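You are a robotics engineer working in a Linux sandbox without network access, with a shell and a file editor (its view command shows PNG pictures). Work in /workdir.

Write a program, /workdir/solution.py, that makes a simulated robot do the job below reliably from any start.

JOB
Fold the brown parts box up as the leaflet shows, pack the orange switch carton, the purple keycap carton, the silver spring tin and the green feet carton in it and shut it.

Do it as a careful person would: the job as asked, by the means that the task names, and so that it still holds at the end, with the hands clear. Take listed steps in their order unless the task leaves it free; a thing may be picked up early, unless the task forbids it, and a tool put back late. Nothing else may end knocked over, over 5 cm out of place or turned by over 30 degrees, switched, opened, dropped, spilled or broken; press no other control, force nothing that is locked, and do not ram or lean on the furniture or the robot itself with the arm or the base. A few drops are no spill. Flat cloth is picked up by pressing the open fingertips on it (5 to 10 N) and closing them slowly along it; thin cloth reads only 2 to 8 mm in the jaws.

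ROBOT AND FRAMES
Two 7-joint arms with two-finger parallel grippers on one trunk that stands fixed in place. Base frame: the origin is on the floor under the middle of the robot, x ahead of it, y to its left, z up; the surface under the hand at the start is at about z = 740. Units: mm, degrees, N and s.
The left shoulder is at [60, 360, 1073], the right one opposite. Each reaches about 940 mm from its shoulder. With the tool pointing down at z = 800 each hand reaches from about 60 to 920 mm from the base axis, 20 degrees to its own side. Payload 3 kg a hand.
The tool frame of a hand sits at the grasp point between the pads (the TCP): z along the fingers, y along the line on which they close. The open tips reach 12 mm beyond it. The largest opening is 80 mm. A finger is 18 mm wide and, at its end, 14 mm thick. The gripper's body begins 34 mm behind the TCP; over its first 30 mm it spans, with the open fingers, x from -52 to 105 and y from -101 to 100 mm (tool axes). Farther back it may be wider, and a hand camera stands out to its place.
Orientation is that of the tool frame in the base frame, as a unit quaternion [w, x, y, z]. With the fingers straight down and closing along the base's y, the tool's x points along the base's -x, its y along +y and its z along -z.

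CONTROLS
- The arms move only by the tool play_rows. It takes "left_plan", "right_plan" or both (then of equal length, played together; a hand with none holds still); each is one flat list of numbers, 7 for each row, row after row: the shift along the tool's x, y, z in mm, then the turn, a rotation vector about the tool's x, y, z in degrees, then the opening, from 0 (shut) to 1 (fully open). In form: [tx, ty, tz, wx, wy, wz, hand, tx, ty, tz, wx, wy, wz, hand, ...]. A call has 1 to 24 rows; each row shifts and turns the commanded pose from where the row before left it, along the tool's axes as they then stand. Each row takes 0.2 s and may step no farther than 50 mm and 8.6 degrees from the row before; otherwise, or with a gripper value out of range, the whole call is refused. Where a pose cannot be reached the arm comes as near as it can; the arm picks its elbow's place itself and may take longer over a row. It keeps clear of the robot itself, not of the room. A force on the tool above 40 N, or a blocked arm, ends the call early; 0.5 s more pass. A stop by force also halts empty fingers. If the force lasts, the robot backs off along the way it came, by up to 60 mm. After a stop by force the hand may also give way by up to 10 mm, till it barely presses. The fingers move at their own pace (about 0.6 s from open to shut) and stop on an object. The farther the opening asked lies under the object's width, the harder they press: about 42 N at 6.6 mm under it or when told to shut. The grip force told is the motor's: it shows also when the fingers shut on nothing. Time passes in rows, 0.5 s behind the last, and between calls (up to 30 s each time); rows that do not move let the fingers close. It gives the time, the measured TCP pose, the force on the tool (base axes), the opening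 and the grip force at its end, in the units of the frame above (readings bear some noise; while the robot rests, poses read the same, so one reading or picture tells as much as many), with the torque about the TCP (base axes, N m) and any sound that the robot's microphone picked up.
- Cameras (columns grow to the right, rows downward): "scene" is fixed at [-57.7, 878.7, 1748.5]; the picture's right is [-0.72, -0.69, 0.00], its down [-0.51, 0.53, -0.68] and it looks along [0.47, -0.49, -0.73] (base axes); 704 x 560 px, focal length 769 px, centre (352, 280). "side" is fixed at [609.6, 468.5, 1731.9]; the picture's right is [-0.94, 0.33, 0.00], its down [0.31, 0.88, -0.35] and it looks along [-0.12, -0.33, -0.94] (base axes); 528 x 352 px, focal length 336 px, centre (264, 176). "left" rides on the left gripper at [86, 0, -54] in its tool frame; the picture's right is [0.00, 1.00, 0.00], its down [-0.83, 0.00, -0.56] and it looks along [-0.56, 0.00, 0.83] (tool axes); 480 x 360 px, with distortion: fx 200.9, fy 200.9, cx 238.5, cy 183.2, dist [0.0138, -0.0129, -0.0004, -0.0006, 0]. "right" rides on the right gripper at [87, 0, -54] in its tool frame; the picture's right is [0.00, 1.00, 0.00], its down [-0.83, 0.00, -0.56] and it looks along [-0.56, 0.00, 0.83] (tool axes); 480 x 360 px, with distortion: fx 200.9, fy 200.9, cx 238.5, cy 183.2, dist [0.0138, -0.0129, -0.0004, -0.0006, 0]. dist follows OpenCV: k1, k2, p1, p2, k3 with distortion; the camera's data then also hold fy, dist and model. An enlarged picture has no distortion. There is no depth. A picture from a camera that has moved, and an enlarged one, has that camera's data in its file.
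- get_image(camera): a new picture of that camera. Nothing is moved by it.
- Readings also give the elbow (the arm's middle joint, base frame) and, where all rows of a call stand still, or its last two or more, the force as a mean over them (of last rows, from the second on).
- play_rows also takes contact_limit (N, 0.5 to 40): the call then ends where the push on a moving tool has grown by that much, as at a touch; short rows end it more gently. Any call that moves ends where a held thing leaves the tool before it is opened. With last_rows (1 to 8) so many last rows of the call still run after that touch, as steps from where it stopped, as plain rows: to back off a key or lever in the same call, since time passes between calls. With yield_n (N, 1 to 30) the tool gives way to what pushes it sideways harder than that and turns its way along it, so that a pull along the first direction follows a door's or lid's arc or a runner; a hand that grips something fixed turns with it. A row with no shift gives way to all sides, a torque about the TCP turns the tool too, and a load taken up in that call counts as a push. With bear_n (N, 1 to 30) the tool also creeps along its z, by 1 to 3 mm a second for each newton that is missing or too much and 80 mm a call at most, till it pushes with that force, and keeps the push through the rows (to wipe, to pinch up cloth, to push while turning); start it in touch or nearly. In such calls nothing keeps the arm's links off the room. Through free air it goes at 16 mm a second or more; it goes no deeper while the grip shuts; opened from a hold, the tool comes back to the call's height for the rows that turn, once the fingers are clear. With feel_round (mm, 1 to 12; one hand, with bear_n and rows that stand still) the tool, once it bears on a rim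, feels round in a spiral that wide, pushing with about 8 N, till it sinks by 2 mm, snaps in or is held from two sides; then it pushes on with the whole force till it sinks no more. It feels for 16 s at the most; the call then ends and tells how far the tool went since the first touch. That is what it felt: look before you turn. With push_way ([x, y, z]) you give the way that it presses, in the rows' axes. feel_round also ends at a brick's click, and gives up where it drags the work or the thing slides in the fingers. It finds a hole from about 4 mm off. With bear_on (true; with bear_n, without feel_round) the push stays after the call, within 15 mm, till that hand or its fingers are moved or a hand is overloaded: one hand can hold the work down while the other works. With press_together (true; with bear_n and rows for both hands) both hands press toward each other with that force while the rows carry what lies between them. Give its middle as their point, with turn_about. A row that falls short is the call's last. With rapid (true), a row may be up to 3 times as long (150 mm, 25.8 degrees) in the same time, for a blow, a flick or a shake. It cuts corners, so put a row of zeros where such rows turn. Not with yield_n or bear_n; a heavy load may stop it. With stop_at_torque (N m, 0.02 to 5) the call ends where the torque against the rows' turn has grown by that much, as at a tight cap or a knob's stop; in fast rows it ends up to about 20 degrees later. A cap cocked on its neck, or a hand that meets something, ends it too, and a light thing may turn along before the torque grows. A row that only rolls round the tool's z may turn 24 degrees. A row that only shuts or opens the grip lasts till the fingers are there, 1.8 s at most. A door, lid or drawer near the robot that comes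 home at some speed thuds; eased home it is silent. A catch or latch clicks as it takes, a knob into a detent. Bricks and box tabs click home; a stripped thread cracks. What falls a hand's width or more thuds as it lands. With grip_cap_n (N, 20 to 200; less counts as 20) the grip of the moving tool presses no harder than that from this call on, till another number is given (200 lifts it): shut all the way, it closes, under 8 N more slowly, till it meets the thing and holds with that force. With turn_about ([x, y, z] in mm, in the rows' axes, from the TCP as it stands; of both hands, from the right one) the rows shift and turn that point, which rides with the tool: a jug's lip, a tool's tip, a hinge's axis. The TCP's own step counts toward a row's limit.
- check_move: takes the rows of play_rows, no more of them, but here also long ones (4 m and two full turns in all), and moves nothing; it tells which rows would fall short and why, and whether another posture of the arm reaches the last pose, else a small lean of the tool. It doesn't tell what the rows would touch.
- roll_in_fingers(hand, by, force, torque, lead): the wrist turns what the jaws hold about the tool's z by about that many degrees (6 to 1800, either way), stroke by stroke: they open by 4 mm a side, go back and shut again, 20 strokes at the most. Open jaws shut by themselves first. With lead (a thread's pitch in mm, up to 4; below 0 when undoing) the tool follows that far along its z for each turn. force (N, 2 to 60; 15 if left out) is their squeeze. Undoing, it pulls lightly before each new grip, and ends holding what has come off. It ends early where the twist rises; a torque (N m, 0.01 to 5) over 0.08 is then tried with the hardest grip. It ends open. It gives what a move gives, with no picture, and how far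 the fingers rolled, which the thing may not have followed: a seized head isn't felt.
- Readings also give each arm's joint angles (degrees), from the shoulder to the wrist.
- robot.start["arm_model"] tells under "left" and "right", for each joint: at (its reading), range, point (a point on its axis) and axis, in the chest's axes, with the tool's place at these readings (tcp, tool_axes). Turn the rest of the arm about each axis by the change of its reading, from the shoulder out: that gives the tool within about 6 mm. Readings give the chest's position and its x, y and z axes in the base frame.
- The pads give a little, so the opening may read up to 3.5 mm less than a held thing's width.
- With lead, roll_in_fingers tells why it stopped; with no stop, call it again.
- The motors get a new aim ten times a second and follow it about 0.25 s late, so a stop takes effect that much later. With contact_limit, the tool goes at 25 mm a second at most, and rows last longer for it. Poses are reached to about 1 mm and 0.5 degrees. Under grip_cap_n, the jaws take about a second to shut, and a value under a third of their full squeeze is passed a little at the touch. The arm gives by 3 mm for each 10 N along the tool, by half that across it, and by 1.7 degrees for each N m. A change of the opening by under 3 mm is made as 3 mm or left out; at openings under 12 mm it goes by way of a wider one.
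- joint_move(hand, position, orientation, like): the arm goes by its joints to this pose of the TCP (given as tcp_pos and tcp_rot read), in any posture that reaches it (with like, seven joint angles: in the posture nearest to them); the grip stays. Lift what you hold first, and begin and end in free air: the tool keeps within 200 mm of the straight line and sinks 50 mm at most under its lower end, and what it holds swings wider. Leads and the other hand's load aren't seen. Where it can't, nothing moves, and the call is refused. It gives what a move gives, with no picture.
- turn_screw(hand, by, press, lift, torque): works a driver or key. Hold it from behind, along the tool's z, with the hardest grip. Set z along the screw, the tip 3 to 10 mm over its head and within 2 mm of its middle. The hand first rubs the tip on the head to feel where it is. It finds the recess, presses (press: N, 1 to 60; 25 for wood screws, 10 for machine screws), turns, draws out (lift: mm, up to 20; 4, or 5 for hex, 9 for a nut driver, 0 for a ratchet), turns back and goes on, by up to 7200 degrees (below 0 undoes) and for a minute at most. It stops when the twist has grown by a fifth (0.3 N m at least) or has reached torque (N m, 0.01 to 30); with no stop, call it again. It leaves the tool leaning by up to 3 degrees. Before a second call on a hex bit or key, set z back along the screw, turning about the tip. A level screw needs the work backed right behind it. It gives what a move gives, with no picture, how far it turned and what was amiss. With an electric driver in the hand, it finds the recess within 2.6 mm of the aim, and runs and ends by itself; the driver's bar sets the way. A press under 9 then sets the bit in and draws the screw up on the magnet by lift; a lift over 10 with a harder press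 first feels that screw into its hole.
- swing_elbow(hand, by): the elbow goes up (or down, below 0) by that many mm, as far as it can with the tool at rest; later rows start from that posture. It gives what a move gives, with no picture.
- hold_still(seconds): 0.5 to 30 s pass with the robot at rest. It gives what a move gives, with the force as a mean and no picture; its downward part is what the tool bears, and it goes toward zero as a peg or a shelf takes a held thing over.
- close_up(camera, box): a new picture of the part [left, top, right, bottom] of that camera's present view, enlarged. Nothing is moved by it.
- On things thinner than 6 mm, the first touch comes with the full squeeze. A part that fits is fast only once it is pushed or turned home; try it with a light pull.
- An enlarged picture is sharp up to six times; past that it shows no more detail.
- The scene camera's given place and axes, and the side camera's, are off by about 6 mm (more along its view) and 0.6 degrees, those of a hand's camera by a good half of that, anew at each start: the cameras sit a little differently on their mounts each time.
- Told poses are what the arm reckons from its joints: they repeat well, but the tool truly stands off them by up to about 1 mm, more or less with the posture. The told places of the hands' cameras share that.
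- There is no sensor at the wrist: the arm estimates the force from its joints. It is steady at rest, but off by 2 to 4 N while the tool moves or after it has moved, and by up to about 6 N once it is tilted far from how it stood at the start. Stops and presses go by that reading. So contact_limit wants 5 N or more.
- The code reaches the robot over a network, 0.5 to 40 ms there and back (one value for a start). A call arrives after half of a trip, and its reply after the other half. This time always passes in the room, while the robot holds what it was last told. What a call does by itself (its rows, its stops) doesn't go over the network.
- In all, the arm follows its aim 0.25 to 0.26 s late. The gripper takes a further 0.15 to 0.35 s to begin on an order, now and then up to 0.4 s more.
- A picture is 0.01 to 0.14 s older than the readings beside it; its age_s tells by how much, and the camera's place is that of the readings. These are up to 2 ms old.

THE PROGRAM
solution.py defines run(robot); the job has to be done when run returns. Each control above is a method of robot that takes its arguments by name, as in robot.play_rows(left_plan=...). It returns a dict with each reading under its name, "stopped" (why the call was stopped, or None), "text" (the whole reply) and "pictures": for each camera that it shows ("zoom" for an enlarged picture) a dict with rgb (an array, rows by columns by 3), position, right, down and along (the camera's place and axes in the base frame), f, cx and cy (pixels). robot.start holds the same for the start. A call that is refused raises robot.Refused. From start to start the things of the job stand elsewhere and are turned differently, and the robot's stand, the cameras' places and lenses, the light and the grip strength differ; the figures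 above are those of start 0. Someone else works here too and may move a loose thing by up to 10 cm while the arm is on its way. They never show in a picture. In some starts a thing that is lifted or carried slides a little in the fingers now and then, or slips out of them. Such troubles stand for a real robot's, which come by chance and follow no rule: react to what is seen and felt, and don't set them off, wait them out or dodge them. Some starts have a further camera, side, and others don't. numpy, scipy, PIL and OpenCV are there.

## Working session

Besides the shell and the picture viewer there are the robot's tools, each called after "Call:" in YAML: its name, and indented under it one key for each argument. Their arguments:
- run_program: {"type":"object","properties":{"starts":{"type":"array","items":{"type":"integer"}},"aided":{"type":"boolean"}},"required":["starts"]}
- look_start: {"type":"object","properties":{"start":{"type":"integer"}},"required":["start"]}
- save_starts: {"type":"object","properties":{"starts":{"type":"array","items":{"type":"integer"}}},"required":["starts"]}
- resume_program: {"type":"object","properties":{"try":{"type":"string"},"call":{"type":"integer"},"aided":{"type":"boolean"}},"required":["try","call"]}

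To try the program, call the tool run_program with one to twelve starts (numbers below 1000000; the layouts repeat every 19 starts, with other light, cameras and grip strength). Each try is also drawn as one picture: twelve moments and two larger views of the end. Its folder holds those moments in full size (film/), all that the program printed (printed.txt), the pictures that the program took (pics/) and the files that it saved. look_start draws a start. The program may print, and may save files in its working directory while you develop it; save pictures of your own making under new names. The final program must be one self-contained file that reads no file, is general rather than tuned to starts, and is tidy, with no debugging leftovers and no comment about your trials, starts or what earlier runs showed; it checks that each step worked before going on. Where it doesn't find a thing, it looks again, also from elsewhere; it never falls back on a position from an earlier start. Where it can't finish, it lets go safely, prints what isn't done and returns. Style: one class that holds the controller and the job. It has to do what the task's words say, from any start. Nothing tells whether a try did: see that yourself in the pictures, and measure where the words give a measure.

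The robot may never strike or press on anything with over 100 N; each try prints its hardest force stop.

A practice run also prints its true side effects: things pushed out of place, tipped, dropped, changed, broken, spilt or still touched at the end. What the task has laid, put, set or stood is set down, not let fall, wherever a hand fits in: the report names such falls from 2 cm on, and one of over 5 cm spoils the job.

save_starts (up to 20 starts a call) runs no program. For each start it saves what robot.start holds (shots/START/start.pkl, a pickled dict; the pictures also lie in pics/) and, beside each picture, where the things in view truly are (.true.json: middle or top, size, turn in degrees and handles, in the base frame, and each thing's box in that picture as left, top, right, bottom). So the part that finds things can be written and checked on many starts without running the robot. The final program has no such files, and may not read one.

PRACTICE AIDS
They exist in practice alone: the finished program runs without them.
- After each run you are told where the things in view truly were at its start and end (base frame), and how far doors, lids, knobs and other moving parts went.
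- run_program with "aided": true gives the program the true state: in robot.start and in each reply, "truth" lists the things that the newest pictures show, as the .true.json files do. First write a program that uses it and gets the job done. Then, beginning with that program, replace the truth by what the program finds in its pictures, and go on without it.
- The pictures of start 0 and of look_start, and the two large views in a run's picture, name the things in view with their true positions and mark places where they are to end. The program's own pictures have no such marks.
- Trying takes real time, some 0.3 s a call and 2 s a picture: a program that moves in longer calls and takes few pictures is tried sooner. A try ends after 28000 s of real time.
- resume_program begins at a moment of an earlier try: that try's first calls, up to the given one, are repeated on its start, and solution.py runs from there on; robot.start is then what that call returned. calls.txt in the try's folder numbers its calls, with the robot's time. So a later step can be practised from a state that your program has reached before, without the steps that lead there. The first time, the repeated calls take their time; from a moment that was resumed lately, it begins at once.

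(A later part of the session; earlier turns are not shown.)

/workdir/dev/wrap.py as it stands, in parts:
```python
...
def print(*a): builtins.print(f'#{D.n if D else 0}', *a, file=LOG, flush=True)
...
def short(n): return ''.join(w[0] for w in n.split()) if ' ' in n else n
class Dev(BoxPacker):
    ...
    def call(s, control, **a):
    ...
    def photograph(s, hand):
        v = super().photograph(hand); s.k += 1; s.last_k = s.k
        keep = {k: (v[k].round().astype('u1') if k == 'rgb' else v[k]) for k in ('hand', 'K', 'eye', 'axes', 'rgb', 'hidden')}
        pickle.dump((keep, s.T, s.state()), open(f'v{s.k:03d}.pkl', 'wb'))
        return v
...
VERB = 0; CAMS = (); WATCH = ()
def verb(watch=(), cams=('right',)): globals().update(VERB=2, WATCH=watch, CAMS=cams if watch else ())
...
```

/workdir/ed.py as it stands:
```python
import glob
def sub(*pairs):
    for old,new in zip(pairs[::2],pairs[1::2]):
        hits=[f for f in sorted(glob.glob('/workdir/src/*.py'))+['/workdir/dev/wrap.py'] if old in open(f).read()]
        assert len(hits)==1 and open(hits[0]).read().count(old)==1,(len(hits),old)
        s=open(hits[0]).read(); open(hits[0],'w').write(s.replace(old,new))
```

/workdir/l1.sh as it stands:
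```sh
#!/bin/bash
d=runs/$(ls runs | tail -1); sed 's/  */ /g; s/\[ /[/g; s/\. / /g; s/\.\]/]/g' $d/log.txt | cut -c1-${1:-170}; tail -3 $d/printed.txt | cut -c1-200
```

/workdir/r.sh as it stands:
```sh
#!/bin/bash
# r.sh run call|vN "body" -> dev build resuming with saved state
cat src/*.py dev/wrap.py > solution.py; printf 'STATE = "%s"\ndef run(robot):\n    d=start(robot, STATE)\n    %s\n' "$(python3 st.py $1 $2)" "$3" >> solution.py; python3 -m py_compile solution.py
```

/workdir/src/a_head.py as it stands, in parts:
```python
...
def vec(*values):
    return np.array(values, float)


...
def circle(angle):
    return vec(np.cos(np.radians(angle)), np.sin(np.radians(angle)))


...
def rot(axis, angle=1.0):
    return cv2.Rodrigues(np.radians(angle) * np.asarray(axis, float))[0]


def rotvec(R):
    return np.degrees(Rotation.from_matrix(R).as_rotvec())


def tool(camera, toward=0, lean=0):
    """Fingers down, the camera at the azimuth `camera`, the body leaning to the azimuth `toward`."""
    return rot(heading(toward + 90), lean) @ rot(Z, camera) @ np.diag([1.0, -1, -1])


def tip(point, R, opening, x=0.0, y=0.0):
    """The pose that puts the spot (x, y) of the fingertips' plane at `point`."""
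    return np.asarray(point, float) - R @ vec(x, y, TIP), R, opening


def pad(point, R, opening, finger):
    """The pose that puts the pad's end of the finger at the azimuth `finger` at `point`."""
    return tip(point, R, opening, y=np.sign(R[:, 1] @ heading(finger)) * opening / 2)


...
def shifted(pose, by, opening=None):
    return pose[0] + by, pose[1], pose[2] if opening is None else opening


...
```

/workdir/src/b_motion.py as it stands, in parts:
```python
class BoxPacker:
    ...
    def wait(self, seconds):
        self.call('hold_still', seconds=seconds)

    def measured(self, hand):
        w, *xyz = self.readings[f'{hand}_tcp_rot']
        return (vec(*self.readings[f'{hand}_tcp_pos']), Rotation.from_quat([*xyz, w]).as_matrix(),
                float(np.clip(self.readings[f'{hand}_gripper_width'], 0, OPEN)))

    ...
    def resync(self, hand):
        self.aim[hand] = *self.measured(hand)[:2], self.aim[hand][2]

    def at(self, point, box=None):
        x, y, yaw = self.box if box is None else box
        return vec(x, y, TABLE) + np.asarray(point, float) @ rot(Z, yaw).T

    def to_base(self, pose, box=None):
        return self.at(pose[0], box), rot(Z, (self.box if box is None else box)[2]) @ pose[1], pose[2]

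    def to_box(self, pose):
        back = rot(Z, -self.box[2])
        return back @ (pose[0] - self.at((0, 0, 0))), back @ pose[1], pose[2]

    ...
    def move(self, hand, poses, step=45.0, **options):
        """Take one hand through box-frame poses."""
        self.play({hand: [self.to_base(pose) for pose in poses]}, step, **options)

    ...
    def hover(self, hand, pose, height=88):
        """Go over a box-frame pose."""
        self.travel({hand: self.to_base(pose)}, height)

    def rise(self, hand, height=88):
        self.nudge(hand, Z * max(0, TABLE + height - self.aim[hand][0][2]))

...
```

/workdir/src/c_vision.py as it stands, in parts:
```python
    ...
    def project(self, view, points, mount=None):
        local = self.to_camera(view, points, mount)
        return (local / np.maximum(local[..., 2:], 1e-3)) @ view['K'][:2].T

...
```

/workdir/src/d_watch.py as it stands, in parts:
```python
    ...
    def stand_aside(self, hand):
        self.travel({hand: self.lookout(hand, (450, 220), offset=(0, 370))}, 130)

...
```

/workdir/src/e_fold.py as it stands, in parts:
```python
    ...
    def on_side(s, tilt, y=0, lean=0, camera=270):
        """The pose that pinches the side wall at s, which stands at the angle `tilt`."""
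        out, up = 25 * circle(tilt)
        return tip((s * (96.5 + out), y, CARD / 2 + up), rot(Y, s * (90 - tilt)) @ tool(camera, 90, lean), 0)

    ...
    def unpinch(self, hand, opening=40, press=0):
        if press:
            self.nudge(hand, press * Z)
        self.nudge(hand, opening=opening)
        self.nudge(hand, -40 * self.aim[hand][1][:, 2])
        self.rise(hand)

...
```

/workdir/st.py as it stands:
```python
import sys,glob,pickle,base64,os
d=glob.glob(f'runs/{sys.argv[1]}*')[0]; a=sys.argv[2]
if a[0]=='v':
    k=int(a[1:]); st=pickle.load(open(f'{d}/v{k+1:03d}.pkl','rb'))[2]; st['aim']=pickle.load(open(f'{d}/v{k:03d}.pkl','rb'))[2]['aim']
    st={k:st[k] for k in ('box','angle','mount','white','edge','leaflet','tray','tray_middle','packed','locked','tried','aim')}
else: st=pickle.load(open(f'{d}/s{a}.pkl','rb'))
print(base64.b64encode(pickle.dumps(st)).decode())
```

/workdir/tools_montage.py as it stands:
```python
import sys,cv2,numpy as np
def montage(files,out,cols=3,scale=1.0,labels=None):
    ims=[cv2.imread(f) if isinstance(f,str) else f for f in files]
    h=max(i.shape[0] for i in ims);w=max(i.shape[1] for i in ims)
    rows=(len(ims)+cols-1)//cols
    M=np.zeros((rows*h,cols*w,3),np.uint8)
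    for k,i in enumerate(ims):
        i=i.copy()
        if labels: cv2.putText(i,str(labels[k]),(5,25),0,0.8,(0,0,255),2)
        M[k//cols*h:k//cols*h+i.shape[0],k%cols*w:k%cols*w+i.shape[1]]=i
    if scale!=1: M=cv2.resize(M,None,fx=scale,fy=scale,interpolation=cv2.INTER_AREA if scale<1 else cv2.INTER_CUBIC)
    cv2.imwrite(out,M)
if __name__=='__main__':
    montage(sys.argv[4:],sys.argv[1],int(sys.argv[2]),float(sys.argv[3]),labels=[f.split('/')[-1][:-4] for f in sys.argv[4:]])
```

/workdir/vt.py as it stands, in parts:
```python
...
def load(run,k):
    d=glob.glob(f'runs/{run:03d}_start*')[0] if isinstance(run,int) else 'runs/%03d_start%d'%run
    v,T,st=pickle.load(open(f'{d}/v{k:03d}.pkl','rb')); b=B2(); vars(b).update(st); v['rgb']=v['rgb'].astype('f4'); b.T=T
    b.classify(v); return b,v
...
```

View /workdir/tmp/a.png

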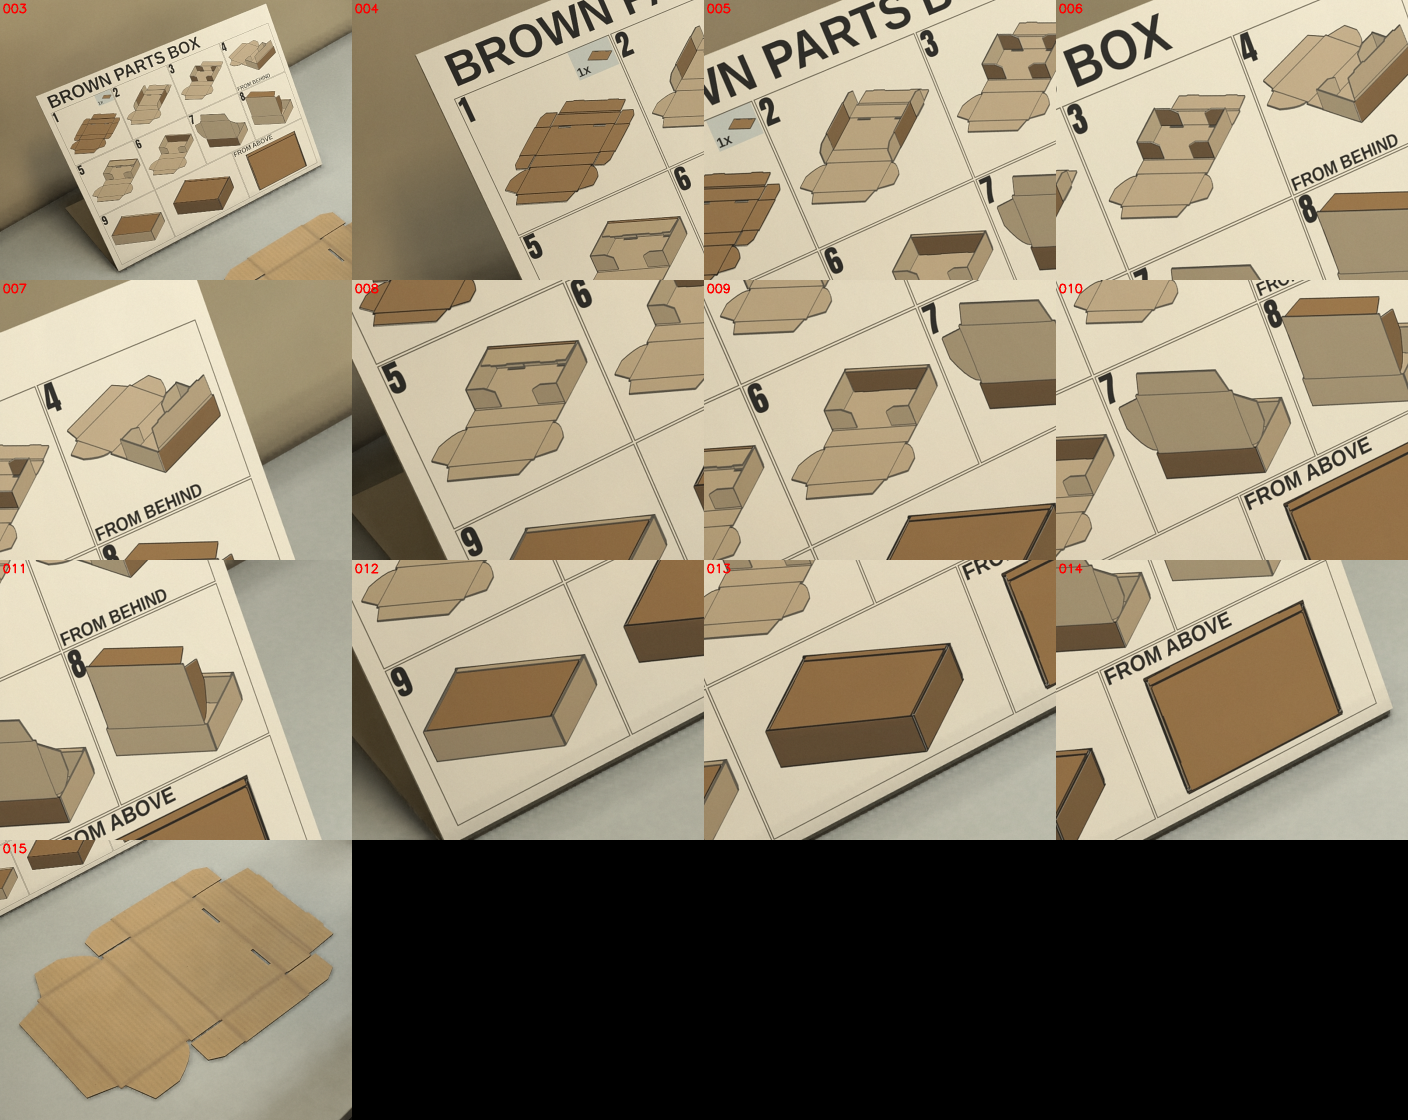

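```bash
cd /workdir; cat > tmp/body.py <<'EOF'
verb(('front wall','wall top','inner wall'),('right',))
    d.aim['right']=d.to_base(pad((50,-58,4),tool(0),0,90)); d.aim['left']=d.to_base(shifted(d.on_side(-1, 88, y=10, lean=30),-3*Z))
    d.move('right',[pad((50,-44,14),tool(0),28,90)],4,may_lose=True)
    d.unpinch('left', press=3); d.stand_aside('left'); d.rise('right')
    def shot(x):
        R=tool(90,90,10); p=(vec(x,-10,60),R,80)
        d.hover('right',p); d.move('right',[p])
        v=d.photograph('right'); c=d.project(v,d.at((x,-54,3)))
        d.call('close_up',camera='right',box=[int(c[0]-60),int(c[1]-45),int(c[0]+60),int(c[1]+45)])
    shot(53); shot(-53)
    d.hover('right',tip((0,-50,60),tool(0),0))
    for z in (56,52,50,48,46,44,42):
        d.move('right',[tip((0,-50,z),tool(0),0)],2)
        if d.clicks>1: break
    d.rise('right'); shot(53)
EOF
./r.sh 068_start9 v32 "$(cat tmp/body.py)"; python3 - <<'EOF'
import pickle
v,T,st=pickle.load(open('/workdir/runs/068_start9/v032.pkl','rb'))
for k in ('brown parts box','front wall','wall top','inner wall'): print(T[k])
EOF
```

```text
{'name': 'brown parts box', 'centre': [488.0, 199.0, 742.0], 'size': [193.0, 123.0, 3.0], 'yaw': -88.0, 'tilt': 0, 'foot_top_z': [740.0, 743.0]}
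{'name': 'brown parts box front wall', 'centre': [403.0, 197.0, 742.0], 'moves': 'turns', 'axis': [-0.02, 1.0, 0.0], 'pivot': [428.0, 197.0, 741.0], 'now': 0.0, 'shut_open': [90.0, 0.0]}
{'name': 'brown parts box wall top', 'centre': [375.0, 196.0, 742.0], 'moves': 'turns', 'axis': [-0.02, 1.0, 0.0], 'pivot': [379.0, 196.0, 742.0], 'now': -0.0, 'shut_open': [90.0, 0.0]}
{'name': 'brown parts box inner wall', 'centre': [347.0, 196.0, 742.0], 'handles': [[331.0, 196.0, 742.0]], 'moves': 'turns', 'axis': [-0.02, 1.0, 0.0], 'pivot': [371.0, 197.0, 742.0], 'now': -0.0, 'shut_open': [90.0, 0.0]}
```

Call:
resume_program:
  try: "068_start9"
  call: 202
  aided: true

```text
start 9: the program ran to its end; ended at 409 s after 50 calls; force stops 0; side effects: parts box right side is still touched; picture: runs/073_start9/film.png
truly, at the start (base frame, mm): brown parts box middle [470.0, 262.0, 741.0], turned -133.0 degrees; orange switch carton middle [456.0, -127.0, 754.0], turned -45.0 degrees; brown parts box inside top [471.0, 261.0, 743.0], turned -133.0 degrees; purple keycap carton middle [464.0, -248.0, 753.0], turned -52.0 degrees; silver spring tin middle [397.0, -174.0, 753.0], turned -48.0 degrees; green feet carton middle [523.0, -201.0, 753.0], turned -42.0 degrees; brown parts box left lid wing middle [669.0, 225.0, 741.0], turned to 0.0 degrees (shut 90.0, open 0.0); brown parts box left back ear middle [615.0, 291.0, 741.0], turned to 0.0 degrees (shut 90.0, open 0.0); blue order tray middle [458.0, -186.0, 746.0], turned -48.0 degrees; brown parts box lid middle [591.0, 147.0, 741.0], turned to -0.0 degrees (shut 90.0, open 0.0); brown parts box back wall middle [532.0, 203.0, 741.0], turned to -0.0 degrees (shut 90.0, open 0.0); brown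 parts box left side middle [553.0, 350.0, 741.0], turned to 0.0 degrees (shut 90.0, open 0.0); brown parts box lid flap middle [647.0, 95.0, 741.0], turned to 0.0 degrees (shut 90.0, open 0.0); parts box leaflet middle [905.0, 132.0, 873.0], turned -88.0 degrees; brown parts box left front ear middle [489.0, 410.0, 741.0], turned to -0.0 degrees (shut 90.0, open 0.0); brown parts box right lid wing middle [518.0, 65.0, 741.0], turned to 0.0 degrees (shut 90.0, open 0.0)
truly, at the end (base frame, mm): brown parts box middle [490.0, 202.0, 741.0], turned -88.0 degrees; orange switch carton middle [456.0, -127.0, 754.0], turned -45.0 degrees; brown parts box inside top [492.0, 202.0, 743.0], turned -88.0 degrees; purple keycap carton middle [464.0, -248.0, 753.0], turned -52.0 degrees; silver spring tin middle [397.0, -174.0, 753.0], turned -48.0 degrees; green feet carton middle [523.0, -201.0, 753.0], turned -42.0 degrees; brown parts box right side middle [494.0, 105.0, 766.0], turned to 88.4 degrees (shut 90.0, open 0.0); brown parts box right front ear middle [435.0, 131.0, 767.0], turned to 89.6 degrees (shut 90.0, open 0.0); brown parts box wall top middle [432.0, 199.0, 792.0], turned to 69.8 degrees (shut 90.0, open 0.0); brown parts box inner wall middle [436.0, 200.0, 769.0], turned to 108.0 degrees (shut 90.0, open 0.0); brown parts box front wall middle [429.0, 199.0, 766.0], turned to 89.7 degrees (shut 90.0, open 0.0); brown parts box right back ear middle [553.0, 134.0, 767.0], turned to 85.8 degrees (shut 90.0, open 0.0); brown parts box back wall middle [576.0, 205.0, 741.0], turned to 0.0 degrees (shut 90.0, open 0.0); brown parts box left front ear middle [429.0, 267.0, 767.0], turned to 89.6 degrees (shut 90.0, open 0.0); brown parts box left back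 ear middle [548.0, 274.0, 767.0], turned to 85.1 degrees (shut 90.0, open 0.0); brown parts box left side middle [486.0, 299.0, 766.0], turned to 88.3 degrees (shut 90.0, open 0.0)
truly, parts that move: brown parts box left lid wing turns from 90 (shut) to 0 (open) degrees: 0 at the start, 0 to 0.5 on the way, 0.5 at the end; brown parts box left back ear turns from 90 (shut) to 0 (open) degrees: 0 at the start, 0 to 85.1 on the way, 85.1 at the end; brown parts box lid turns from 90 (shut) to 0 (open) degrees: -0 at the start, -0.2 to 0.2 on the way, 0.1 at the end; brown parts box back wall turns from 90 (shut) to 0 (open) degrees: -0 at the start, -0.4 to 0.4 on the way, 0 at the end; brown parts box left side turns from 90 (shut) to 0 (open) degrees: 0 at the start, 0 to 88.4 on the way, 88.3 at the end; brown parts box lid flap turns from 90 (shut) to 0 (open) degrees: 0 at the start, 0 to 0 on the way, 0 at the end; brown parts box left front ear turns from 90 (shut) to 0 (open) degrees: -0 at the start, -0 to 89.6 on the way, 89.6 at the end; brown parts box right lid wing turns from 90 (shut) to 0 (open) degrees: 0 at the start, 0 to 0.2 on the way, 0.2 at the end
```

```bash
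cd /workdir; ./l1.sh; ls runs/073_start9/pics | grep zoom | tr '\n' ' '; python3 tools_montage.py tmp/a.png 3 0.7 runs/073_start9/pics/*zoom.png
```

```text
#1 r [50 -58 14] lag [-0.3 -1 0.1] 27.8 fw=90 wt=70 iw=108 [490 201 742 -88 0]
#2 l [-97.4 10 26.5] lag [-0.3 0.2 3.1] 2.6 fw=90 wt=70 iw=108 [489 200 744 -88 0]
#3 l [-97.4 10 26.5] lag [-0.7 0.7 3.1] 39.6 fw=90 wt=70 iw=108 [490 201 742 -88 0]
#4 l [-98.6 30 61.1] lag [-0.8 0.6 3.2] 39.6 fw=90 wt=70 iw=108 [490 201 742 -88 0]
#5 l [-98.6 30 77.6] lag [-0.9 0.6 2.7] 39.6 fw=90 wt=70 iw=108 [490 201 742 -88 0]
#6 l [-388.8 -23.3 218.4] lag [-0 1.7 4.2] 79.5 fw=90 wt=70 iw=108 [490 201 742 -88 0]
#7 r [50 -58 76] lag [0.6 -0.7 -0.2] 27.8 fw=90 wt=70 iw=108 [490 201 742 -88 0]
#8 r [53 -12.1 76.2] lag [-0.1 -0.9 -0.1] 79.9 fw=90 wt=70 iw=108 [490 201 742 -88 0]
#9 r [53 -12.1 48.2] lag [-0.1 -0.5 3 ] 79.9 fw=90 wt=70 iw=108 [490 201 741 -88 0]
#12 r [-53 -12.1 76.2] lag [0.6 -0.2 -0.1] 79.9 fw=90 wt=70 iw=108 [490 200 741 -88 0]
#13 r [-53 -12.1 48.2] lag [-0.7 -1 2.5] 79.9 fw=90 wt=70 iw=108 [490 201 744 -88 1]
#16 r [0 -50 76] lag [0.7 -0.8 -0.1] 0.0 fw=90 wt=70 iw=108 [490 201 742 -88 0]
#17 r [0 -50 56] lag [0.7 -0.9 -0.1] 0.0 fw=90 wt=70 iw=108 [490 201 742 -88 0]
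#18 r [0 -50 52] lag [0.5 -0.4 2 ] 0.0 fw=90 wt=70 iw=108 [490 201 741 -88 0]
#19 r [0 -50 50] lag [-0.6 -0 3.5] 0.0 fw=90 wt=70 iw=108 [490 201 741 -88 0]
#20 r [0 -50 48] lag [-1.2 0.4 4.7] 0.0 fw=90 wt=70 iw=108 [490 201 741 -88 0]
#21 r [0 -50 46] lag [-1.2 0.4 6.6] 0.0 fw=90 wt=70 iw=108 [490 201 741 -88 0]
#22 r [0 -50 44] lag [-1.3 0.4 8.4] 0.0 fw=90 wt=70 iw=108 [490 201 741 -88 0]
#23 r [0 -50 42] lag [-1.4 0.6 10.4] 0.0 fw=90 wt=70 iw=108 [490 201 741 -88 0]
#24 r [0 -50 76] lag [0.7 -1.1 -0.5] 0.0 fw=90 wt=70 iw=108 [489 201 742 -88 0]
#25 r [53 -12.1 76.2] lag [0.2 -0.9 -0.2] 79.9 fw=90 wt=70 iw=108 [489 201 742 -88 0]
#26 r [53 -12.1 48.2] lag [-0.4 -0.3 2.9] 79.9 fw=90 wt=70 iw=108 [490 202 741 -88 0]
262_zoom.json 262_zoom.png 268_zoom.json 268_zoom.png 293_zoom.json 293_zoom.png 
```

View /workdir/tmp/a.png

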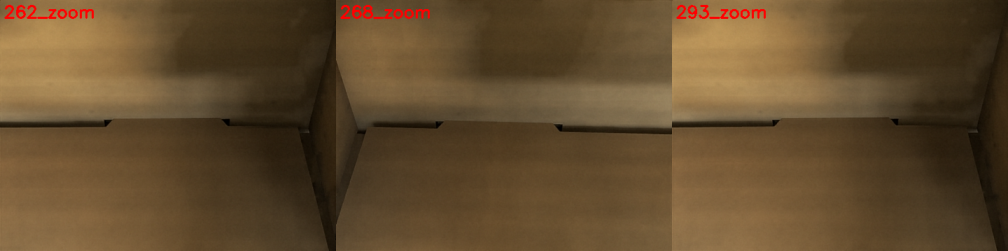

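```bash
cd /workdir; python3 - <<'EOF'
import cv2,numpy as np,json
a=cv2.imread('runs/073_start9/pics/262_zoom.png'); b=cv2.imread('runs/073_start9/pics/268_zoom.png')
print(a.shape)
o=np.vstack([cv2.resize(np.clip(255*(x[130:220,110:370]/255.)**0.6,0,255).astype('u1'),None,fx=4,fy=4,interpolation=cv2.INTER_CUBIC) for x in (a,b)])
cv2.imwrite('tmp/a.png',o)
print(open('runs/073_start9/pics/262_zoom.json').read())
EOF
```

```text
(358, 480, 3)
{"position": [572.9, 149.9, 840.5], "right": [0.0343, -0.9994, 0.007], "down": [-0.7167, -0.0197, 0.6971], "along": [-0.6965, -0.0289, -0.7169], "f": 800.6, "cx": 257.7, "cy": 40.6, "age_s": 0.109}
```

View /workdir/tmp/a.png

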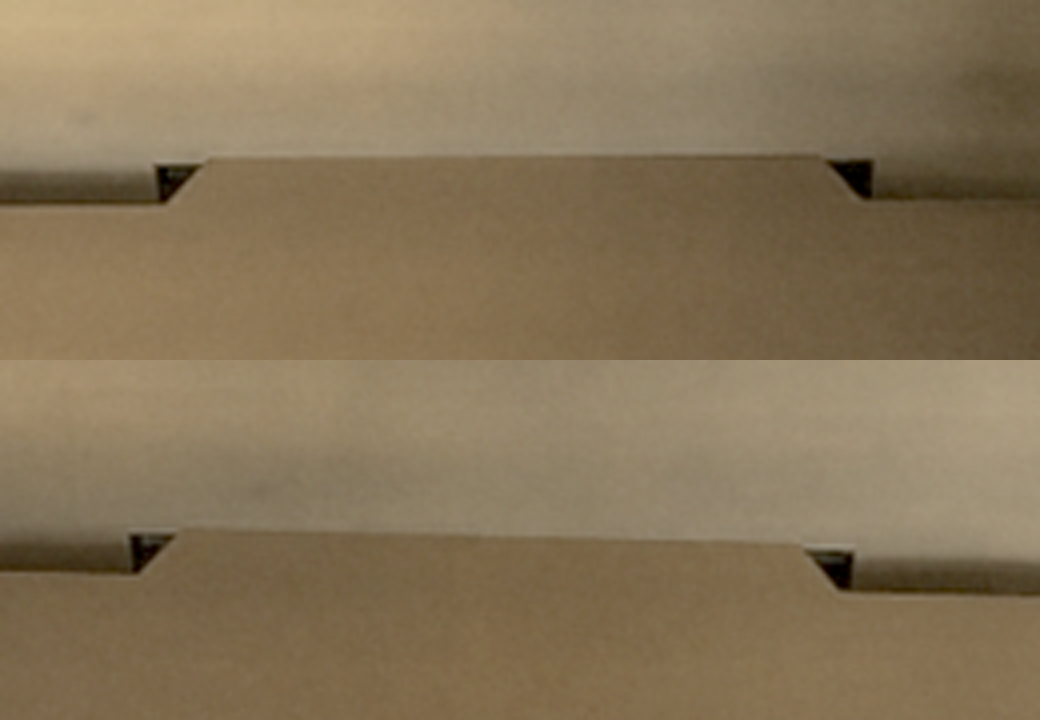

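```bash
cd /workdir; for r in 069 070 071 072; do echo == $r; sed 's/  */ /g; s/\[ /[/g; s/\. / /g; s/\.\]/]/g' runs/${r}_start9/log.txt | cut -c1-110 | tail -14; done; python3 -c "
import cv2
print(cv2.imread('runs/073_start9/pics/262_zoom.png').shape)"; ls runs/072_start9/pics | grep zoom
```

```text
== 069
#6 r [50 -181.8 21.9] lag [-0.2 -2.2 -0.5] 47.7 fw=30 wt=1 iw=1 lfe=84 rfe=85 [489 200 741 -88 0]
#9 r [50 -51.3 16.1] lag [-0.3 0.5 2.1] 28.1 fw=89 wt=95 iw=60 lfe=90 rfe=90 [490 200 741 -88 0]
#10 r [50 -53 9] lag [-0.5 1.4 3.1] 25.5 fw=89 wt=95 iw=64 lfe=90 rfe=90 [489 201 741 -89 0]
#11 r [50 -54 6] lag [-0.8 2.7 4.4] 23.7 fw=89 wt=94 iw=66 lfe=90 rfe=90 [488 201 741 -89 0]
#12 r [50 -58 4] lag [-0.7 1.7 6.7] 8.9 fw=90 wt=73 iw=108 lfe=90 rfe=90 [489 201 741 -88 0]
#13 HEARD click, click
#13 r [50 -58 2] lag [-0.1 1 4.3] 10.4 fw=90 wt=83 iw=97 lfe=90 rfe=90 [489 201 741 -88 0]
#14 r [50 -58 14] lag [0.2 -1.5 -0.2] 27.4 fw=89 wt=83 iw=96 lfe=90 rfe=90 [489 201 742 -88 0]
#15 l [-97.4 10 26.5] lag [-0.5 0 -0.3] 2.6 fw=89 wt=83 iw=96 lfe=90 rfe=90 [489 200 742 -88 0]
#16 l [-97.4 10 26.5] lag [-0.4 0 -0.4] 39.6 fw=89 wt=83 iw=96 lfe=90 rfe=90 [489 200 742 -88 0]
#17 l [-98.6 30 61.1] lag [-0.6 -0.1 -1.2] 39.6 fw=89 wt=83 iw=96 lfe=90 rfe=90 [489 200 742 -88 0]
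#18 l [-98.6 30 77.6] lag [-0.6 -0.2 -0.5] 39.6 fw=89 wt=83 iw=96 lfe=90 rfe=90 [489 200 742 -88 0]
#19 l [-186.8 51.5 218.4] lag [0.5 -0.1 -0.4] 79.5 fw=89 wt=83 iw=96 lfe=90 rfe=90 [489 200 742 -88 0]
#20 r [50 -58 76] lag [0.5 -2 -0.8] 27.4 fw=89 wt=83 iw=96 lfe=90 rfe=90 [489 200 742 -88 0]
== 070
#6 r [50 -181.8 21.9] lag [-0.1 -0.4 -0.5] 47.7 fw=30 wt=1 iw=1 [489 199 741 -88 0]
#9 r [50 -51.3 16.1] lag [-0.5 1.7 3.6] 28.1 fw=89 wt=92 iw=60 [490 199 741 -88 0]
#10 r [50 -53 9] lag [-0.5 1.9 2.4] 25.5 fw=89 wt=93 iw=67 [489 200 741 -88 0]
#11 r [50 -54 6] lag [-0.6 2.5 3.7] 22.9 fw=89 wt=91 iw=71 [488 200 741 -89 0]
#12 r [50 -58 4] lag [-0.7 1.9 5.7] 8.9 fw=90 wt=72 iw=108 [489 200 741 -88 0]
#13 HEARD click, click
#13 r [50 -58 2] lag [-0.6 1.8 4.3] 10.0 fw=90 wt=81 iw=98 [489 200 741 -88 0]
#14 r [50 -58 14] lag [0.3 -0.1 0.3] 28.1 fw=90 wt=82 iw=97 [489 200 742 -88 0]
#15 l [-97.4 10 26.5] lag [-0.5 -0.8 0.5] 2.6 fw=90 wt=82 iw=97 [488 200 742 -88 0]
#16 l [-97.4 10 26.5] lag [-0.2 -0.3 0.4] 39.6 fw=90 wt=82 iw=97 [489 199 742 -88 0]
#17 l [-98.6 30 61.1] lag [-1 -0.1 -0.2] 39.6 fw=90 wt=82 iw=97 [489 199 742 -88 0]
#18 l [-98.6 30 77.6] lag [-0.6 0.1 0.3] 39.6 fw=90 wt=82 iw=97 [489 199 742 -88 0]
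#19 l [-186.8 51.6 218.4] lag [-0.2 -0.8 -0.4] 79.5 fw=90 wt=82 iw=97 [489 199 742 -88 0]
#20 r [50 -58 76] lag [0.4 -0.3 -0.5] 28.1 fw=90 wt=82 iw=97 [489 199 742 -88 0]
== 071
#0 [-1.4 0.2 3 ] 2.6 38.4 37.8 [0.2 0 -0.2]
#1 r [50 -58 4] lag [-0.3 0.1 3.7] 8.9 fw=90 wt=71 iw=109 lfe=90 rfe=90 ls=88 rs=88 [488 201 741 -88 0]
#4 r [50 -58 2] lag [-0.6 0.7 5.7] 10.7 fw=90 wt=70 iw=109 lfe=90 rfe=90 ls=88 rs=88 [488 201 741 -89 0]
#5 r [50 -58 2] lag [-0.1 1.1 5.8] 13.7 fw=90 wt=70 iw=107 lfe=90 rfe=90 ls=88 rs=88 [489 200 742 -88 0]
#6 r [50 -58 2] lag [-0.6 1 5.8] 11.8 fw=90 wt=70 iw=107 lfe=90 rfe=90 ls=88 rs=88 [488 200 742 -89 0]
#7 r [50 -58 2] lag [-0.3 1.2 5.8] 8.9 fw=90 wt=70 iw=110 lfe=90 rfe=90 ls=88 rs=88 [489 200 742 -88 0]
== 072
#1 r [50 -58 8] lag [0.2 -0.6 -0.3] 13.3 fw=90 wt=70 iw=109 [488 200 741 -89 0]
#2 r [50 -58 4] lag [0 -0.3 3.6] 12.9 fw=90 wt=70 iw=109 [488 200 741 -89 0]
#3 r [50 -58 0] lag [-0.1 -0.2 7.5] 12.9 fw=90 wt=70 iw=109 [488 201 741 -89 0]
#4 r [50 -58 -3] lag [-0.3 0.3 10.6] 12.9 fw=90 wt=70 iw=108 [488 201 741 -89 0]
#5 r [50 -58 -6] lag [-0.4 0.7 13.5] 12.9 fw=90 wt=70 iw=108 [488 201 741 -89 0]
#6 r [50 -58 6] lag [-0.2 0.1 1.8] 13.3 fw=90 wt=70 iw=108 [488 201 741 -89 0]
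#7 r [50 -58 6] lag [0 0.3 1.9] 8.9 fw=90 wt=70 iw=110 [488 201 741 -89 0]
#8 r [50 -58 0] lag [-0 0.4 7.9] 8.9 fw=90 wt=70 iw=110 [488 201 742 -89 0]
#9 r [50 -58 -6] lag [-0.1 0.5 13.8] 8.9 fw=90 wt=70 iw=110 [488 201 742 -89 0]
#10 r [50 -58 -6] lag [-0.2 0.8 13.8] 9.2 fw=90 wt=72 iw=108 [488 200 742 -88 0]
#11 r [50 -58 -6] lag [-0.5 0.7 13.6] 12.2 fw=90 wt=72 iw=106 [489 200 742 -88 0]
(358, 480, 3)
265_zoom.json
265_zoom.png
```

```bash
cd /workdir; python3 - <<'EOF'
from ed import sub
sub("""*[f"{short(n)}={T[n]['now']:.0f}" for n in WATCH if n in T], *([vec(*b['centre'], b['yaw'], b['tilt']).astype(int)] if b else []))""",
"""*[f"{short(n)}={T[n]['now']:.1f}" for n in WATCH if n in T], tabpos(T), *([vec(*b['centre'], b['yaw'], b['tilt']).astype(int)] if b and BOX else []))""")
sub("VERB = 0; CAMS", """def tabpos(T):
    if not all(n in T and n in WATCH for n in ('front wall', 'wall top', 'inner wall')): return ''
    a = np.cumsum([T[n]['now'] for n in ('front wall', 'wall top', 'inner wall')])
    return 'tab %.2f %.2f' % tuple(vec(-61.5, 1.5) + sum(l * circle(180 - x) for l, x in zip((49.3, 6.7, 48.3), a)))
BOX = 0; VERB = 0; CAMS""")
EOF
cat > tmp/body.py <<'EOF'
verb(('front wall','wall top','inner wall','left side','right side'),('right','left'))
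    d.aim['right']=d.to_base(pad((50,-58,4),tool(0),0,90)); d.aim['left']=d.to_base(shifted(d.on_side(-1, 88, y=10, lean=30),-3*Z))
    d.move('right',[d.to_box(d.aim['right'])])
    d.unpinch('left', press=3)
    p=(vec(-60,90,75),tool(90,90,30),80); d.hover('left',p,100); d.move('left',[p])
    def shot():
        v=d.photograph('left'); c=d.project(v,d.at((-53,-54,3)))
        d.call('close_up',camera='left',box=[int(c[0]-40),int(c[1]-30),int(c[0]+40),int(c[1]+30)])
    shot()
    for o,z in ((0,2),(10,2),(14,2),(11,2),(14,8),(0,8),(0,-2),(10,-2),(10.5,-6)):
        d.move('right',[pad((50,-58+o/2,z),tool(0),o,90)]*3,3,may_lose=True); shot()
        if d.clicks: break
EOF
./r.sh 068_start9 v32 "$(cat tmp/body.py)"
```

```text
(no output)
```

Call:
resume_program:
  try: "068_start9"
  call: 202
  aided: true

```text
start 9: the program ran to its end; ended at 404 s after 68 calls; force stops 0; side effects: parts box front is still touched; parts box roll is still touched; picture: runs/074_start9/film.png
truly, at the start (base frame, mm): brown parts box middle [470.0, 262.0, 741.0], turned -133.0 degrees; orange switch carton middle [456.0, -127.0, 754.0], turned -45.0 degrees; brown parts box inside top [471.0, 261.0, 743.0], turned -133.0 degrees; purple keycap carton middle [464.0, -248.0, 753.0], turned -52.0 degrees; silver spring tin middle [397.0, -174.0, 753.0], turned -48.0 degrees; green feet carton middle [523.0, -201.0, 753.0], turned -42.0 degrees; brown parts box left lid wing middle [669.0, 225.0, 741.0], turned to 0.0 degrees (shut 90.0, open 0.0); brown parts box left back ear middle [615.0, 291.0, 741.0], turned to 0.0 degrees (shut 90.0, open 0.0); blue order tray middle [458.0, -186.0, 746.0], turned -48.0 degrees; brown parts box lid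 middle [591.0, 147.0, 741.0], turned to -0.0 degrees (shut 90.0, open 0.0); brown parts box back wall middle [532.0, 203.0, 741.0], turned to -0.0 degrees (shut 90.0, open 0.0); brown parts box left side middle [553.0, 350.0, 741.0], turned to 0.0 degrees (shut 90.0, open 0.0); brown parts box lid flap middle [647.0, 95.0, 741.0], turned to 0.0 degrees (shut 90.0, open 0.0); parts box leaflet middle [905.0, 132.0, 873.0], turned -88.0 degrees; brown parts box left front ear middle [489.0, 410.0, 741.0], turned to -0.0 degrees (shut 90.0, open 0.0); brown parts box right lid wing middle [518.0, 65.0, 741.0], turned to 0.0 degrees (shut 90.0, open 0.0)
truly, at the end (base frame, mm): brown parts box middle [487.0, 202.0, 741.0], turned -88.0 degrees; orange switch carton middle [456.0, -127.0, 754.0], turned -45.0 degrees; brown parts box inside top [489.0, 203.0, 743.0], turned -88.0 degrees; purple keycap carton middle [464.0, -248.0, 753.0], turned -52.0 degrees; green feet carton middle [523.0, -201.0, 753.0], turned -42.0 degrees; brown parts box right front ear middle [431.0, 132.0, 767.0], turned to 89.7 degrees (shut 90.0, open 0.0); brown parts box front wall middle [425.0, 200.0, 766.0], turned to 89.6 degrees (shut 90.0, open 0.0); brown parts box inner wall middle [432.0, 200.0, 767.0], turned to 95.7 degrees (shut 90.0, open 0.0); brown parts box wall top middle [429.0, 200.0, 791.0], turned to 83.4 degrees (shut 90.0, open 0.0); brown parts box left back ear middle [545.0, 274.0, 767.0], turned to 85.0 degrees (shut 90.0, open 0.0); brown parts box right side middle [491.0, 106.0, 766.0], turned to 88.9 degrees (shut 90.0, open 0.0); brown parts box back wall middle [573.0, 206.0, 742.0], turned to -0.0 degrees (shut 90.0, open 0.0); brown parts box left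 side middle [483.0, 299.0, 766.0], turned to 88.9 degrees (shut 90.0, open 0.0); brown parts box left front ear middle [426.0, 268.0, 767.0], turned to 89.7 degrees (shut 90.0, open 0.0); brown parts box right back ear middle [550.0, 135.0, 767.0], turned to 85.7 degrees (shut 90.0, open 0.0); brown parts box left lid wing middle [653.0, 319.0, 742.0], turned to 0.5 degrees (shut 90.0, open 0.0)
truly, parts that move: brown parts box left lid wing turns from 90 (shut) to 0 (open) degrees: 0 at the start, 0 to 0.5 on the way, 0.5 at the end; brown parts box left back ear turns from 90 (shut) to 0 (open) degrees: 0 at the start, 0 to 85.1 on the way, 85 at the end; brown parts box lid turns from 90 (shut) to 0 (open) degrees: -0 at the start, -0 to -0 on the way, -0 at the end; brown parts box back wall turns from 90 (shut) to 0 (open) degrees: -0 at the start, -0.3 to -0 on the way, -0 at the end; brown parts box left side turns from 90 (shut) to 0 (open) degrees: 0 at the start, 0 to 88.9 on the way, 88.9 at the end; brown parts box lid flap turns from 90 (shut) to 0 (open) degrees: 0 at the start, 0 to 0 on the way, 0 at the end; brown parts box left front ear turns from 90 (shut) to 0 (open) degrees: -0 at the start, -0 to 89.7 on the way, 89.7 at the end; brown parts box right lid wing turns from 90 (shut) to 0 (open) degrees: 0 at the start, 0 to 0 on the way, 0 at the end
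```

```bash
cd /workdir; ./l1.sh; cat > zm.py <<'EOF'
import cv2,numpy as np,glob,sys
from tools_montage import montage
d=sorted(glob.glob('runs/*'))[-1]; fs=sorted(glob.glob(d+'/pics/*zoom.png'))
montage([np.clip(255*(cv2.imread(f)[120:240,100:380]/255.)**0.6,0,255).astype('u1') for f in fs],'tmp/a.png',3,1.5,list(range(len(fs))))
EOF
python3 zm.py
```

```text
#1 r [50 -58 4] lag [-0.3 0.1 3.7] 8.9 fw=89.9 wt=71.4 iw=108.8 ls=88.4 rs=88.4 tab -55.32 4.65
#2 l [-97.4 10 26.5] lag [-1 0.3 1.5] 2.6 fw=90.0 wt=71.7 iw=108.5 ls=88.4 rs=88.4 tab -55.31 4.60
#3 l [-97.4 10 26.5] lag [-0.8 -0.1 0.6] 39.6 fw=90.0 wt=71.7 iw=108.5 ls=88.5 rs=88.4 tab -55.31 4.60
#4 l [-98.6 30 61.1] lag [-0.9 0.2 2.7] 39.6 fw=90.0 wt=71.7 iw=108.5 ls=88.5 rs=88.4 tab -55.31 4.60
#5 l [-98.6 30 77.6] lag [-0.6 0.1 3.1] 39.6 fw=90.0 wt=71.8 iw=108.4 ls=88.5 rs=88.4 tab -55.30 4.59
#6 l [-60 84 89.6] lag [-0.9 0.4 2.6] 79.5 fw=89.9 wt=72.3 iw=107.9 ls=88.5 rs=88.5 tab -55.29 4.55
#7 l [-60 84 64.6] lag [-0.5 0.7 3.1] 79.5 fw=89.9 wt=72.4 iw=107.8 ls=88.5 rs=88.5 tab -55.29 4.54
#10 r [50 -58 2] lag [-0.6 -0.4 5.5] 8.9 fw=89.9 wt=72.5 iw=107.7 ls=88.5 rs=88.5 tab -55.28 4.53
#13 r [50 -58 2] lag [-1 -0.7 5.5] 10.4 fw=89.7 wt=73.5 iw=105.4 ls=88.5 rs=88.5 tab -54.16 4.45
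#16 r [50 -58 2] lag [-1 -0.7 5.6] 14.4 fw=89.7 wt=73.6 iw=105.2 ls=88.5 rs=88.5 tab -54.08 4.44
#19 r [50 -58 2] lag [-1 -0.7 5.5] 11.5 fw=89.7 wt=73.6 iw=105.2 ls=88.5 rs=88.5 tab -54.08 4.44
#22 r [50 -58 8] lag [0.2 -1.1 0.5] 14.4 fw=89.7 wt=74.4 iw=104.5 ls=88.5 rs=88.5 tab -54.13 4.35
#25 r [50 -58 8] lag [0.2 -1.1 0.4] 8.9 fw=89.8 wt=75.3 iw=105.0 ls=88.6 rs=88.6 tab -55.28 4.22
#28 r [50 -58 -2] lag [-0.9 -0.4 10.1] 8.9 fw=90.0 wt=75.3 iw=105.0 ls=88.6 rs=88.6 tab -55.27 4.20
#31 r [50 -58 -2] lag [-0.8 -0.3 10 ] 10.4 fw=89.7 wt=75.3 iw=103.6 ls=88.6 rs=88.6 tab -54.11 4.25
#34 HEARD click, click
#34 r [50 -58 -6] lag [-1.4 0.4 11.9] 10.7 fw=89.6 wt=83.3 iw=95.8 ls=88.9 rs=88.9 tab -54.10 3.34
```

View /workdir/tmp/a.png

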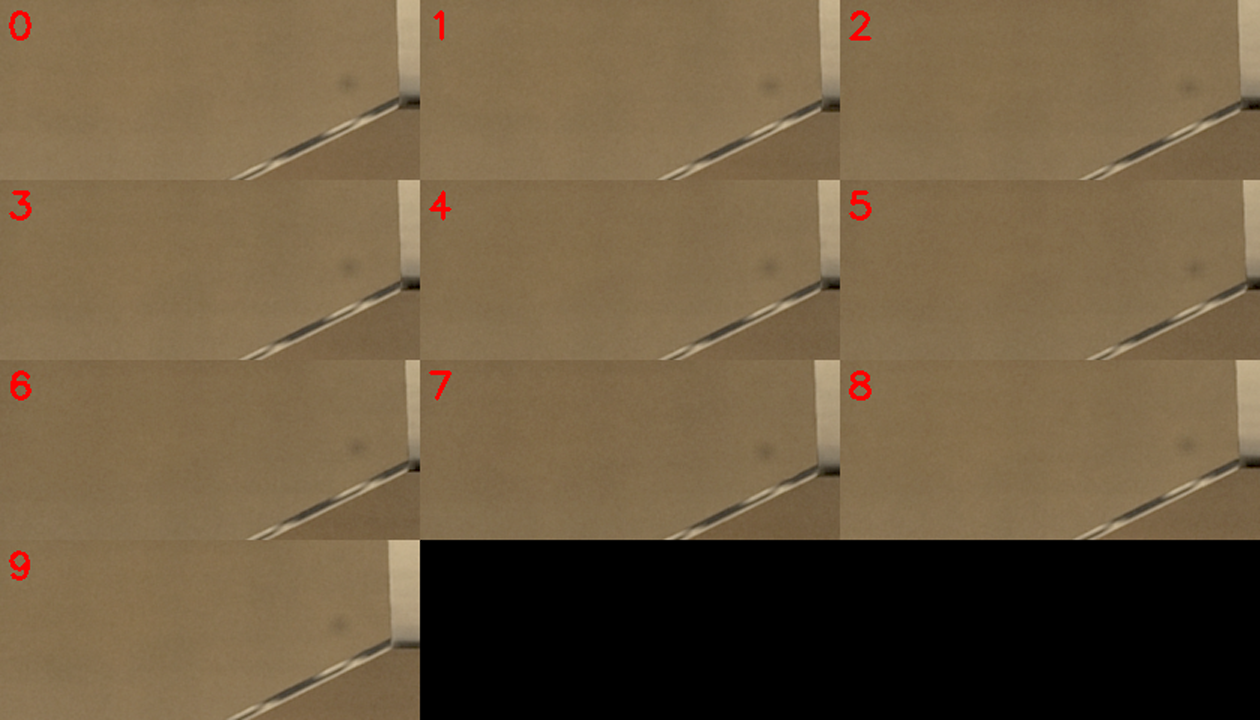

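```bash
cd /workdir; cat > tmp/body.py <<'EOF'
verb(('front wall','wall top','inner wall'),('right',))
    d.aim['right']=d.to_base(pad((50,-58,4),tool(0),0,90)); d.resync('left')
    def ft():
        B=rot(Z,-d.box[2]); F=B@vec(*d.readings['right_wrist_force']); t=B@vec(*d.readings['right_ft_torque'])*1000
        print('   F',F,'T',t.round(), 'grip',d.readings['right_grip_force'], 'tilt', B@rotvec(d.measured('right')[1]@d.aim['right'][1].T))
    def go(o,z,y=-58): d.move('right',[pad((50,y+o/2,z),tool(0),o,90)]*4,3,may_lose=True); ft()
    go(0,8); d.wait(4); go(0,8); go(16,8); go(16,12)
    for z in (9,8,7,6,5,4,2,0,-2,-4,-6):
        go(16,z)
        if d.clicks: break
EOF
./r.sh 068_start9 v32 "$(cat tmp/body.py)"
```

```text
(no output)
```

Call:
resume_program:
  try: "068_start9"
  call: 202
  aided: true

```text
start 9: the program ran to its end; ended at 404 s after 31 calls; force stops 0; side effects: parts box left side is still touched; parts box roll is still touched; picture: runs/075_start9/film.png
truly, at the start (base frame, mm): brown parts box middle [470.0, 262.0, 741.0], turned -133.0 degrees; orange switch carton middle [456.0, -127.0, 754.0], turned -45.0 degrees; brown parts box inside top [471.0, 261.0, 743.0], turned -133.0 degrees; purple keycap carton middle [464.0, -248.0, 753.0], turned -52.0 degrees; silver spring tin middle [397.0, -174.0, 753.0], turned -48.0 degrees; green feet carton middle [523.0, -201.0, 753.0], turned -42.0 degrees; brown parts box left lid wing middle [669.0, 225.0, 741.0], turned to 0.0 degrees (shut 90.0, open 0.0); brown parts box left back ear middle [615.0, 291.0, 741.0], turned to 0.0 degrees (shut 90.0, open 0.0); blue order tray middle [458.0, -186.0, 746.0], turned -48.0 degrees; brown parts box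 lid middle [591.0, 147.0, 741.0], turned to -0.0 degrees (shut 90.0, open 0.0); brown parts box back wall middle [532.0, 203.0, 741.0], turned to -0.0 degrees (shut 90.0, open 0.0); brown parts box left side middle [553.0, 350.0, 741.0], turned to 0.0 degrees (shut 90.0, open 0.0); brown parts box lid flap middle [647.0, 95.0, 741.0], turned to 0.0 degrees (shut 90.0, open 0.0); parts box leaflet middle [905.0, 132.0, 873.0], turned -88.0 degrees; brown parts box left front ear middle [489.0, 410.0, 741.0], turned to -0.0 degrees (shut 90.0, open 0.0); brown parts box right lid wing middle [518.0, 65.0, 741.0], turned to 0.0 degrees (shut 90.0, open 0.0)
truly, at the end (base frame, mm): brown parts box middle [489.0, 201.0, 741.0], turned -88.0 degrees; orange switch carton middle [456.0, -127.0, 754.0], turned -45.0 degrees; brown parts box inside top [491.0, 201.0, 743.0], turned -88.0 degrees; purple keycap carton middle [464.0, -248.0, 753.0], turned -52.0 degrees; green feet carton middle [523.0, -201.0, 753.0], turned -42.0 degrees; brown parts box right front ear middle [433.0, 131.0, 767.0], turned to 90.3 degrees (shut 90.0, open 0.0); brown parts box left side middle [486.0, 298.0, 766.0], turned to 88.7 degrees (shut 90.0, open 0.0); brown parts box front wall middle [428.0, 199.0, 766.0], turned to 90.4 degrees (shut 90.0, open 0.0); brown parts box inner wall middle [435.0, 199.0, 769.0], turned to 107.9 degrees (shut 90.0, open 0.0); brown parts box left back ear middle [547.0, 272.0, 767.0], turned to 85.1 degrees (shut 90.0, open 0.0); brown parts box wall top middle [431.0, 199.0, 792.0], turned to 69.5 degrees (shut 90.0, open 0.0); brown parts box right side middle [492.0, 104.0, 766.0], turned to 88.3 degrees (shut 90.0, open 0.0); brown parts box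 left front ear middle [429.0, 267.0, 767.0], turned to 89.9 degrees (shut 90.0, open 0.0); brown parts box right back ear middle [551.0, 133.0, 767.0], turned to 85.8 degrees (shut 90.0, open 0.0); brown parts box back wall middle [575.0, 204.0, 742.0], turned to -0.0 degrees (shut 90.0, open 0.0); brown parts box left lid wing middle [656.0, 316.0, 742.0], turned to 0.5 degrees (shut 90.0, open 0.0)
truly, parts that move: brown parts box left lid wing turns from 90 (shut) to 0 (open) degrees: 0 at the start, 0 to 0.5 on the way, 0.5 at the end; brown parts box left back ear turns from 90 (shut) to 0 (open) degrees: 0 at the start, 0 to 85.1 on the way, 85.1 at the end; brown parts box lid turns from 90 (shut) to 0 (open) degrees: -0 at the start, -0 to -0 on the way, -0 at the end; brown parts box back wall turns from 90 (shut) to 0 (open) degrees: -0 at the start, -0 to -0 on the way, -0 at the end; brown parts box left side turns from 90 (shut) to 0 (open) degrees: 0 at the start, 0 to 88.7 on the way, 88.7 at the end; brown parts box lid flap turns from 90 (shut) to 0 (open) degrees: 0 at the start, 0 to 0 on the way, 0 at the end; brown parts box left front ear turns from 90 (shut) to 0 (open) degrees: -0 at the start, -0 to 89.9 on the way, 89.9 at the end; brown parts box right lid wing turns from 90 (shut) to 0 (open) degrees: 0 at the start, 0 to 0 on the way, 0 at the end
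```

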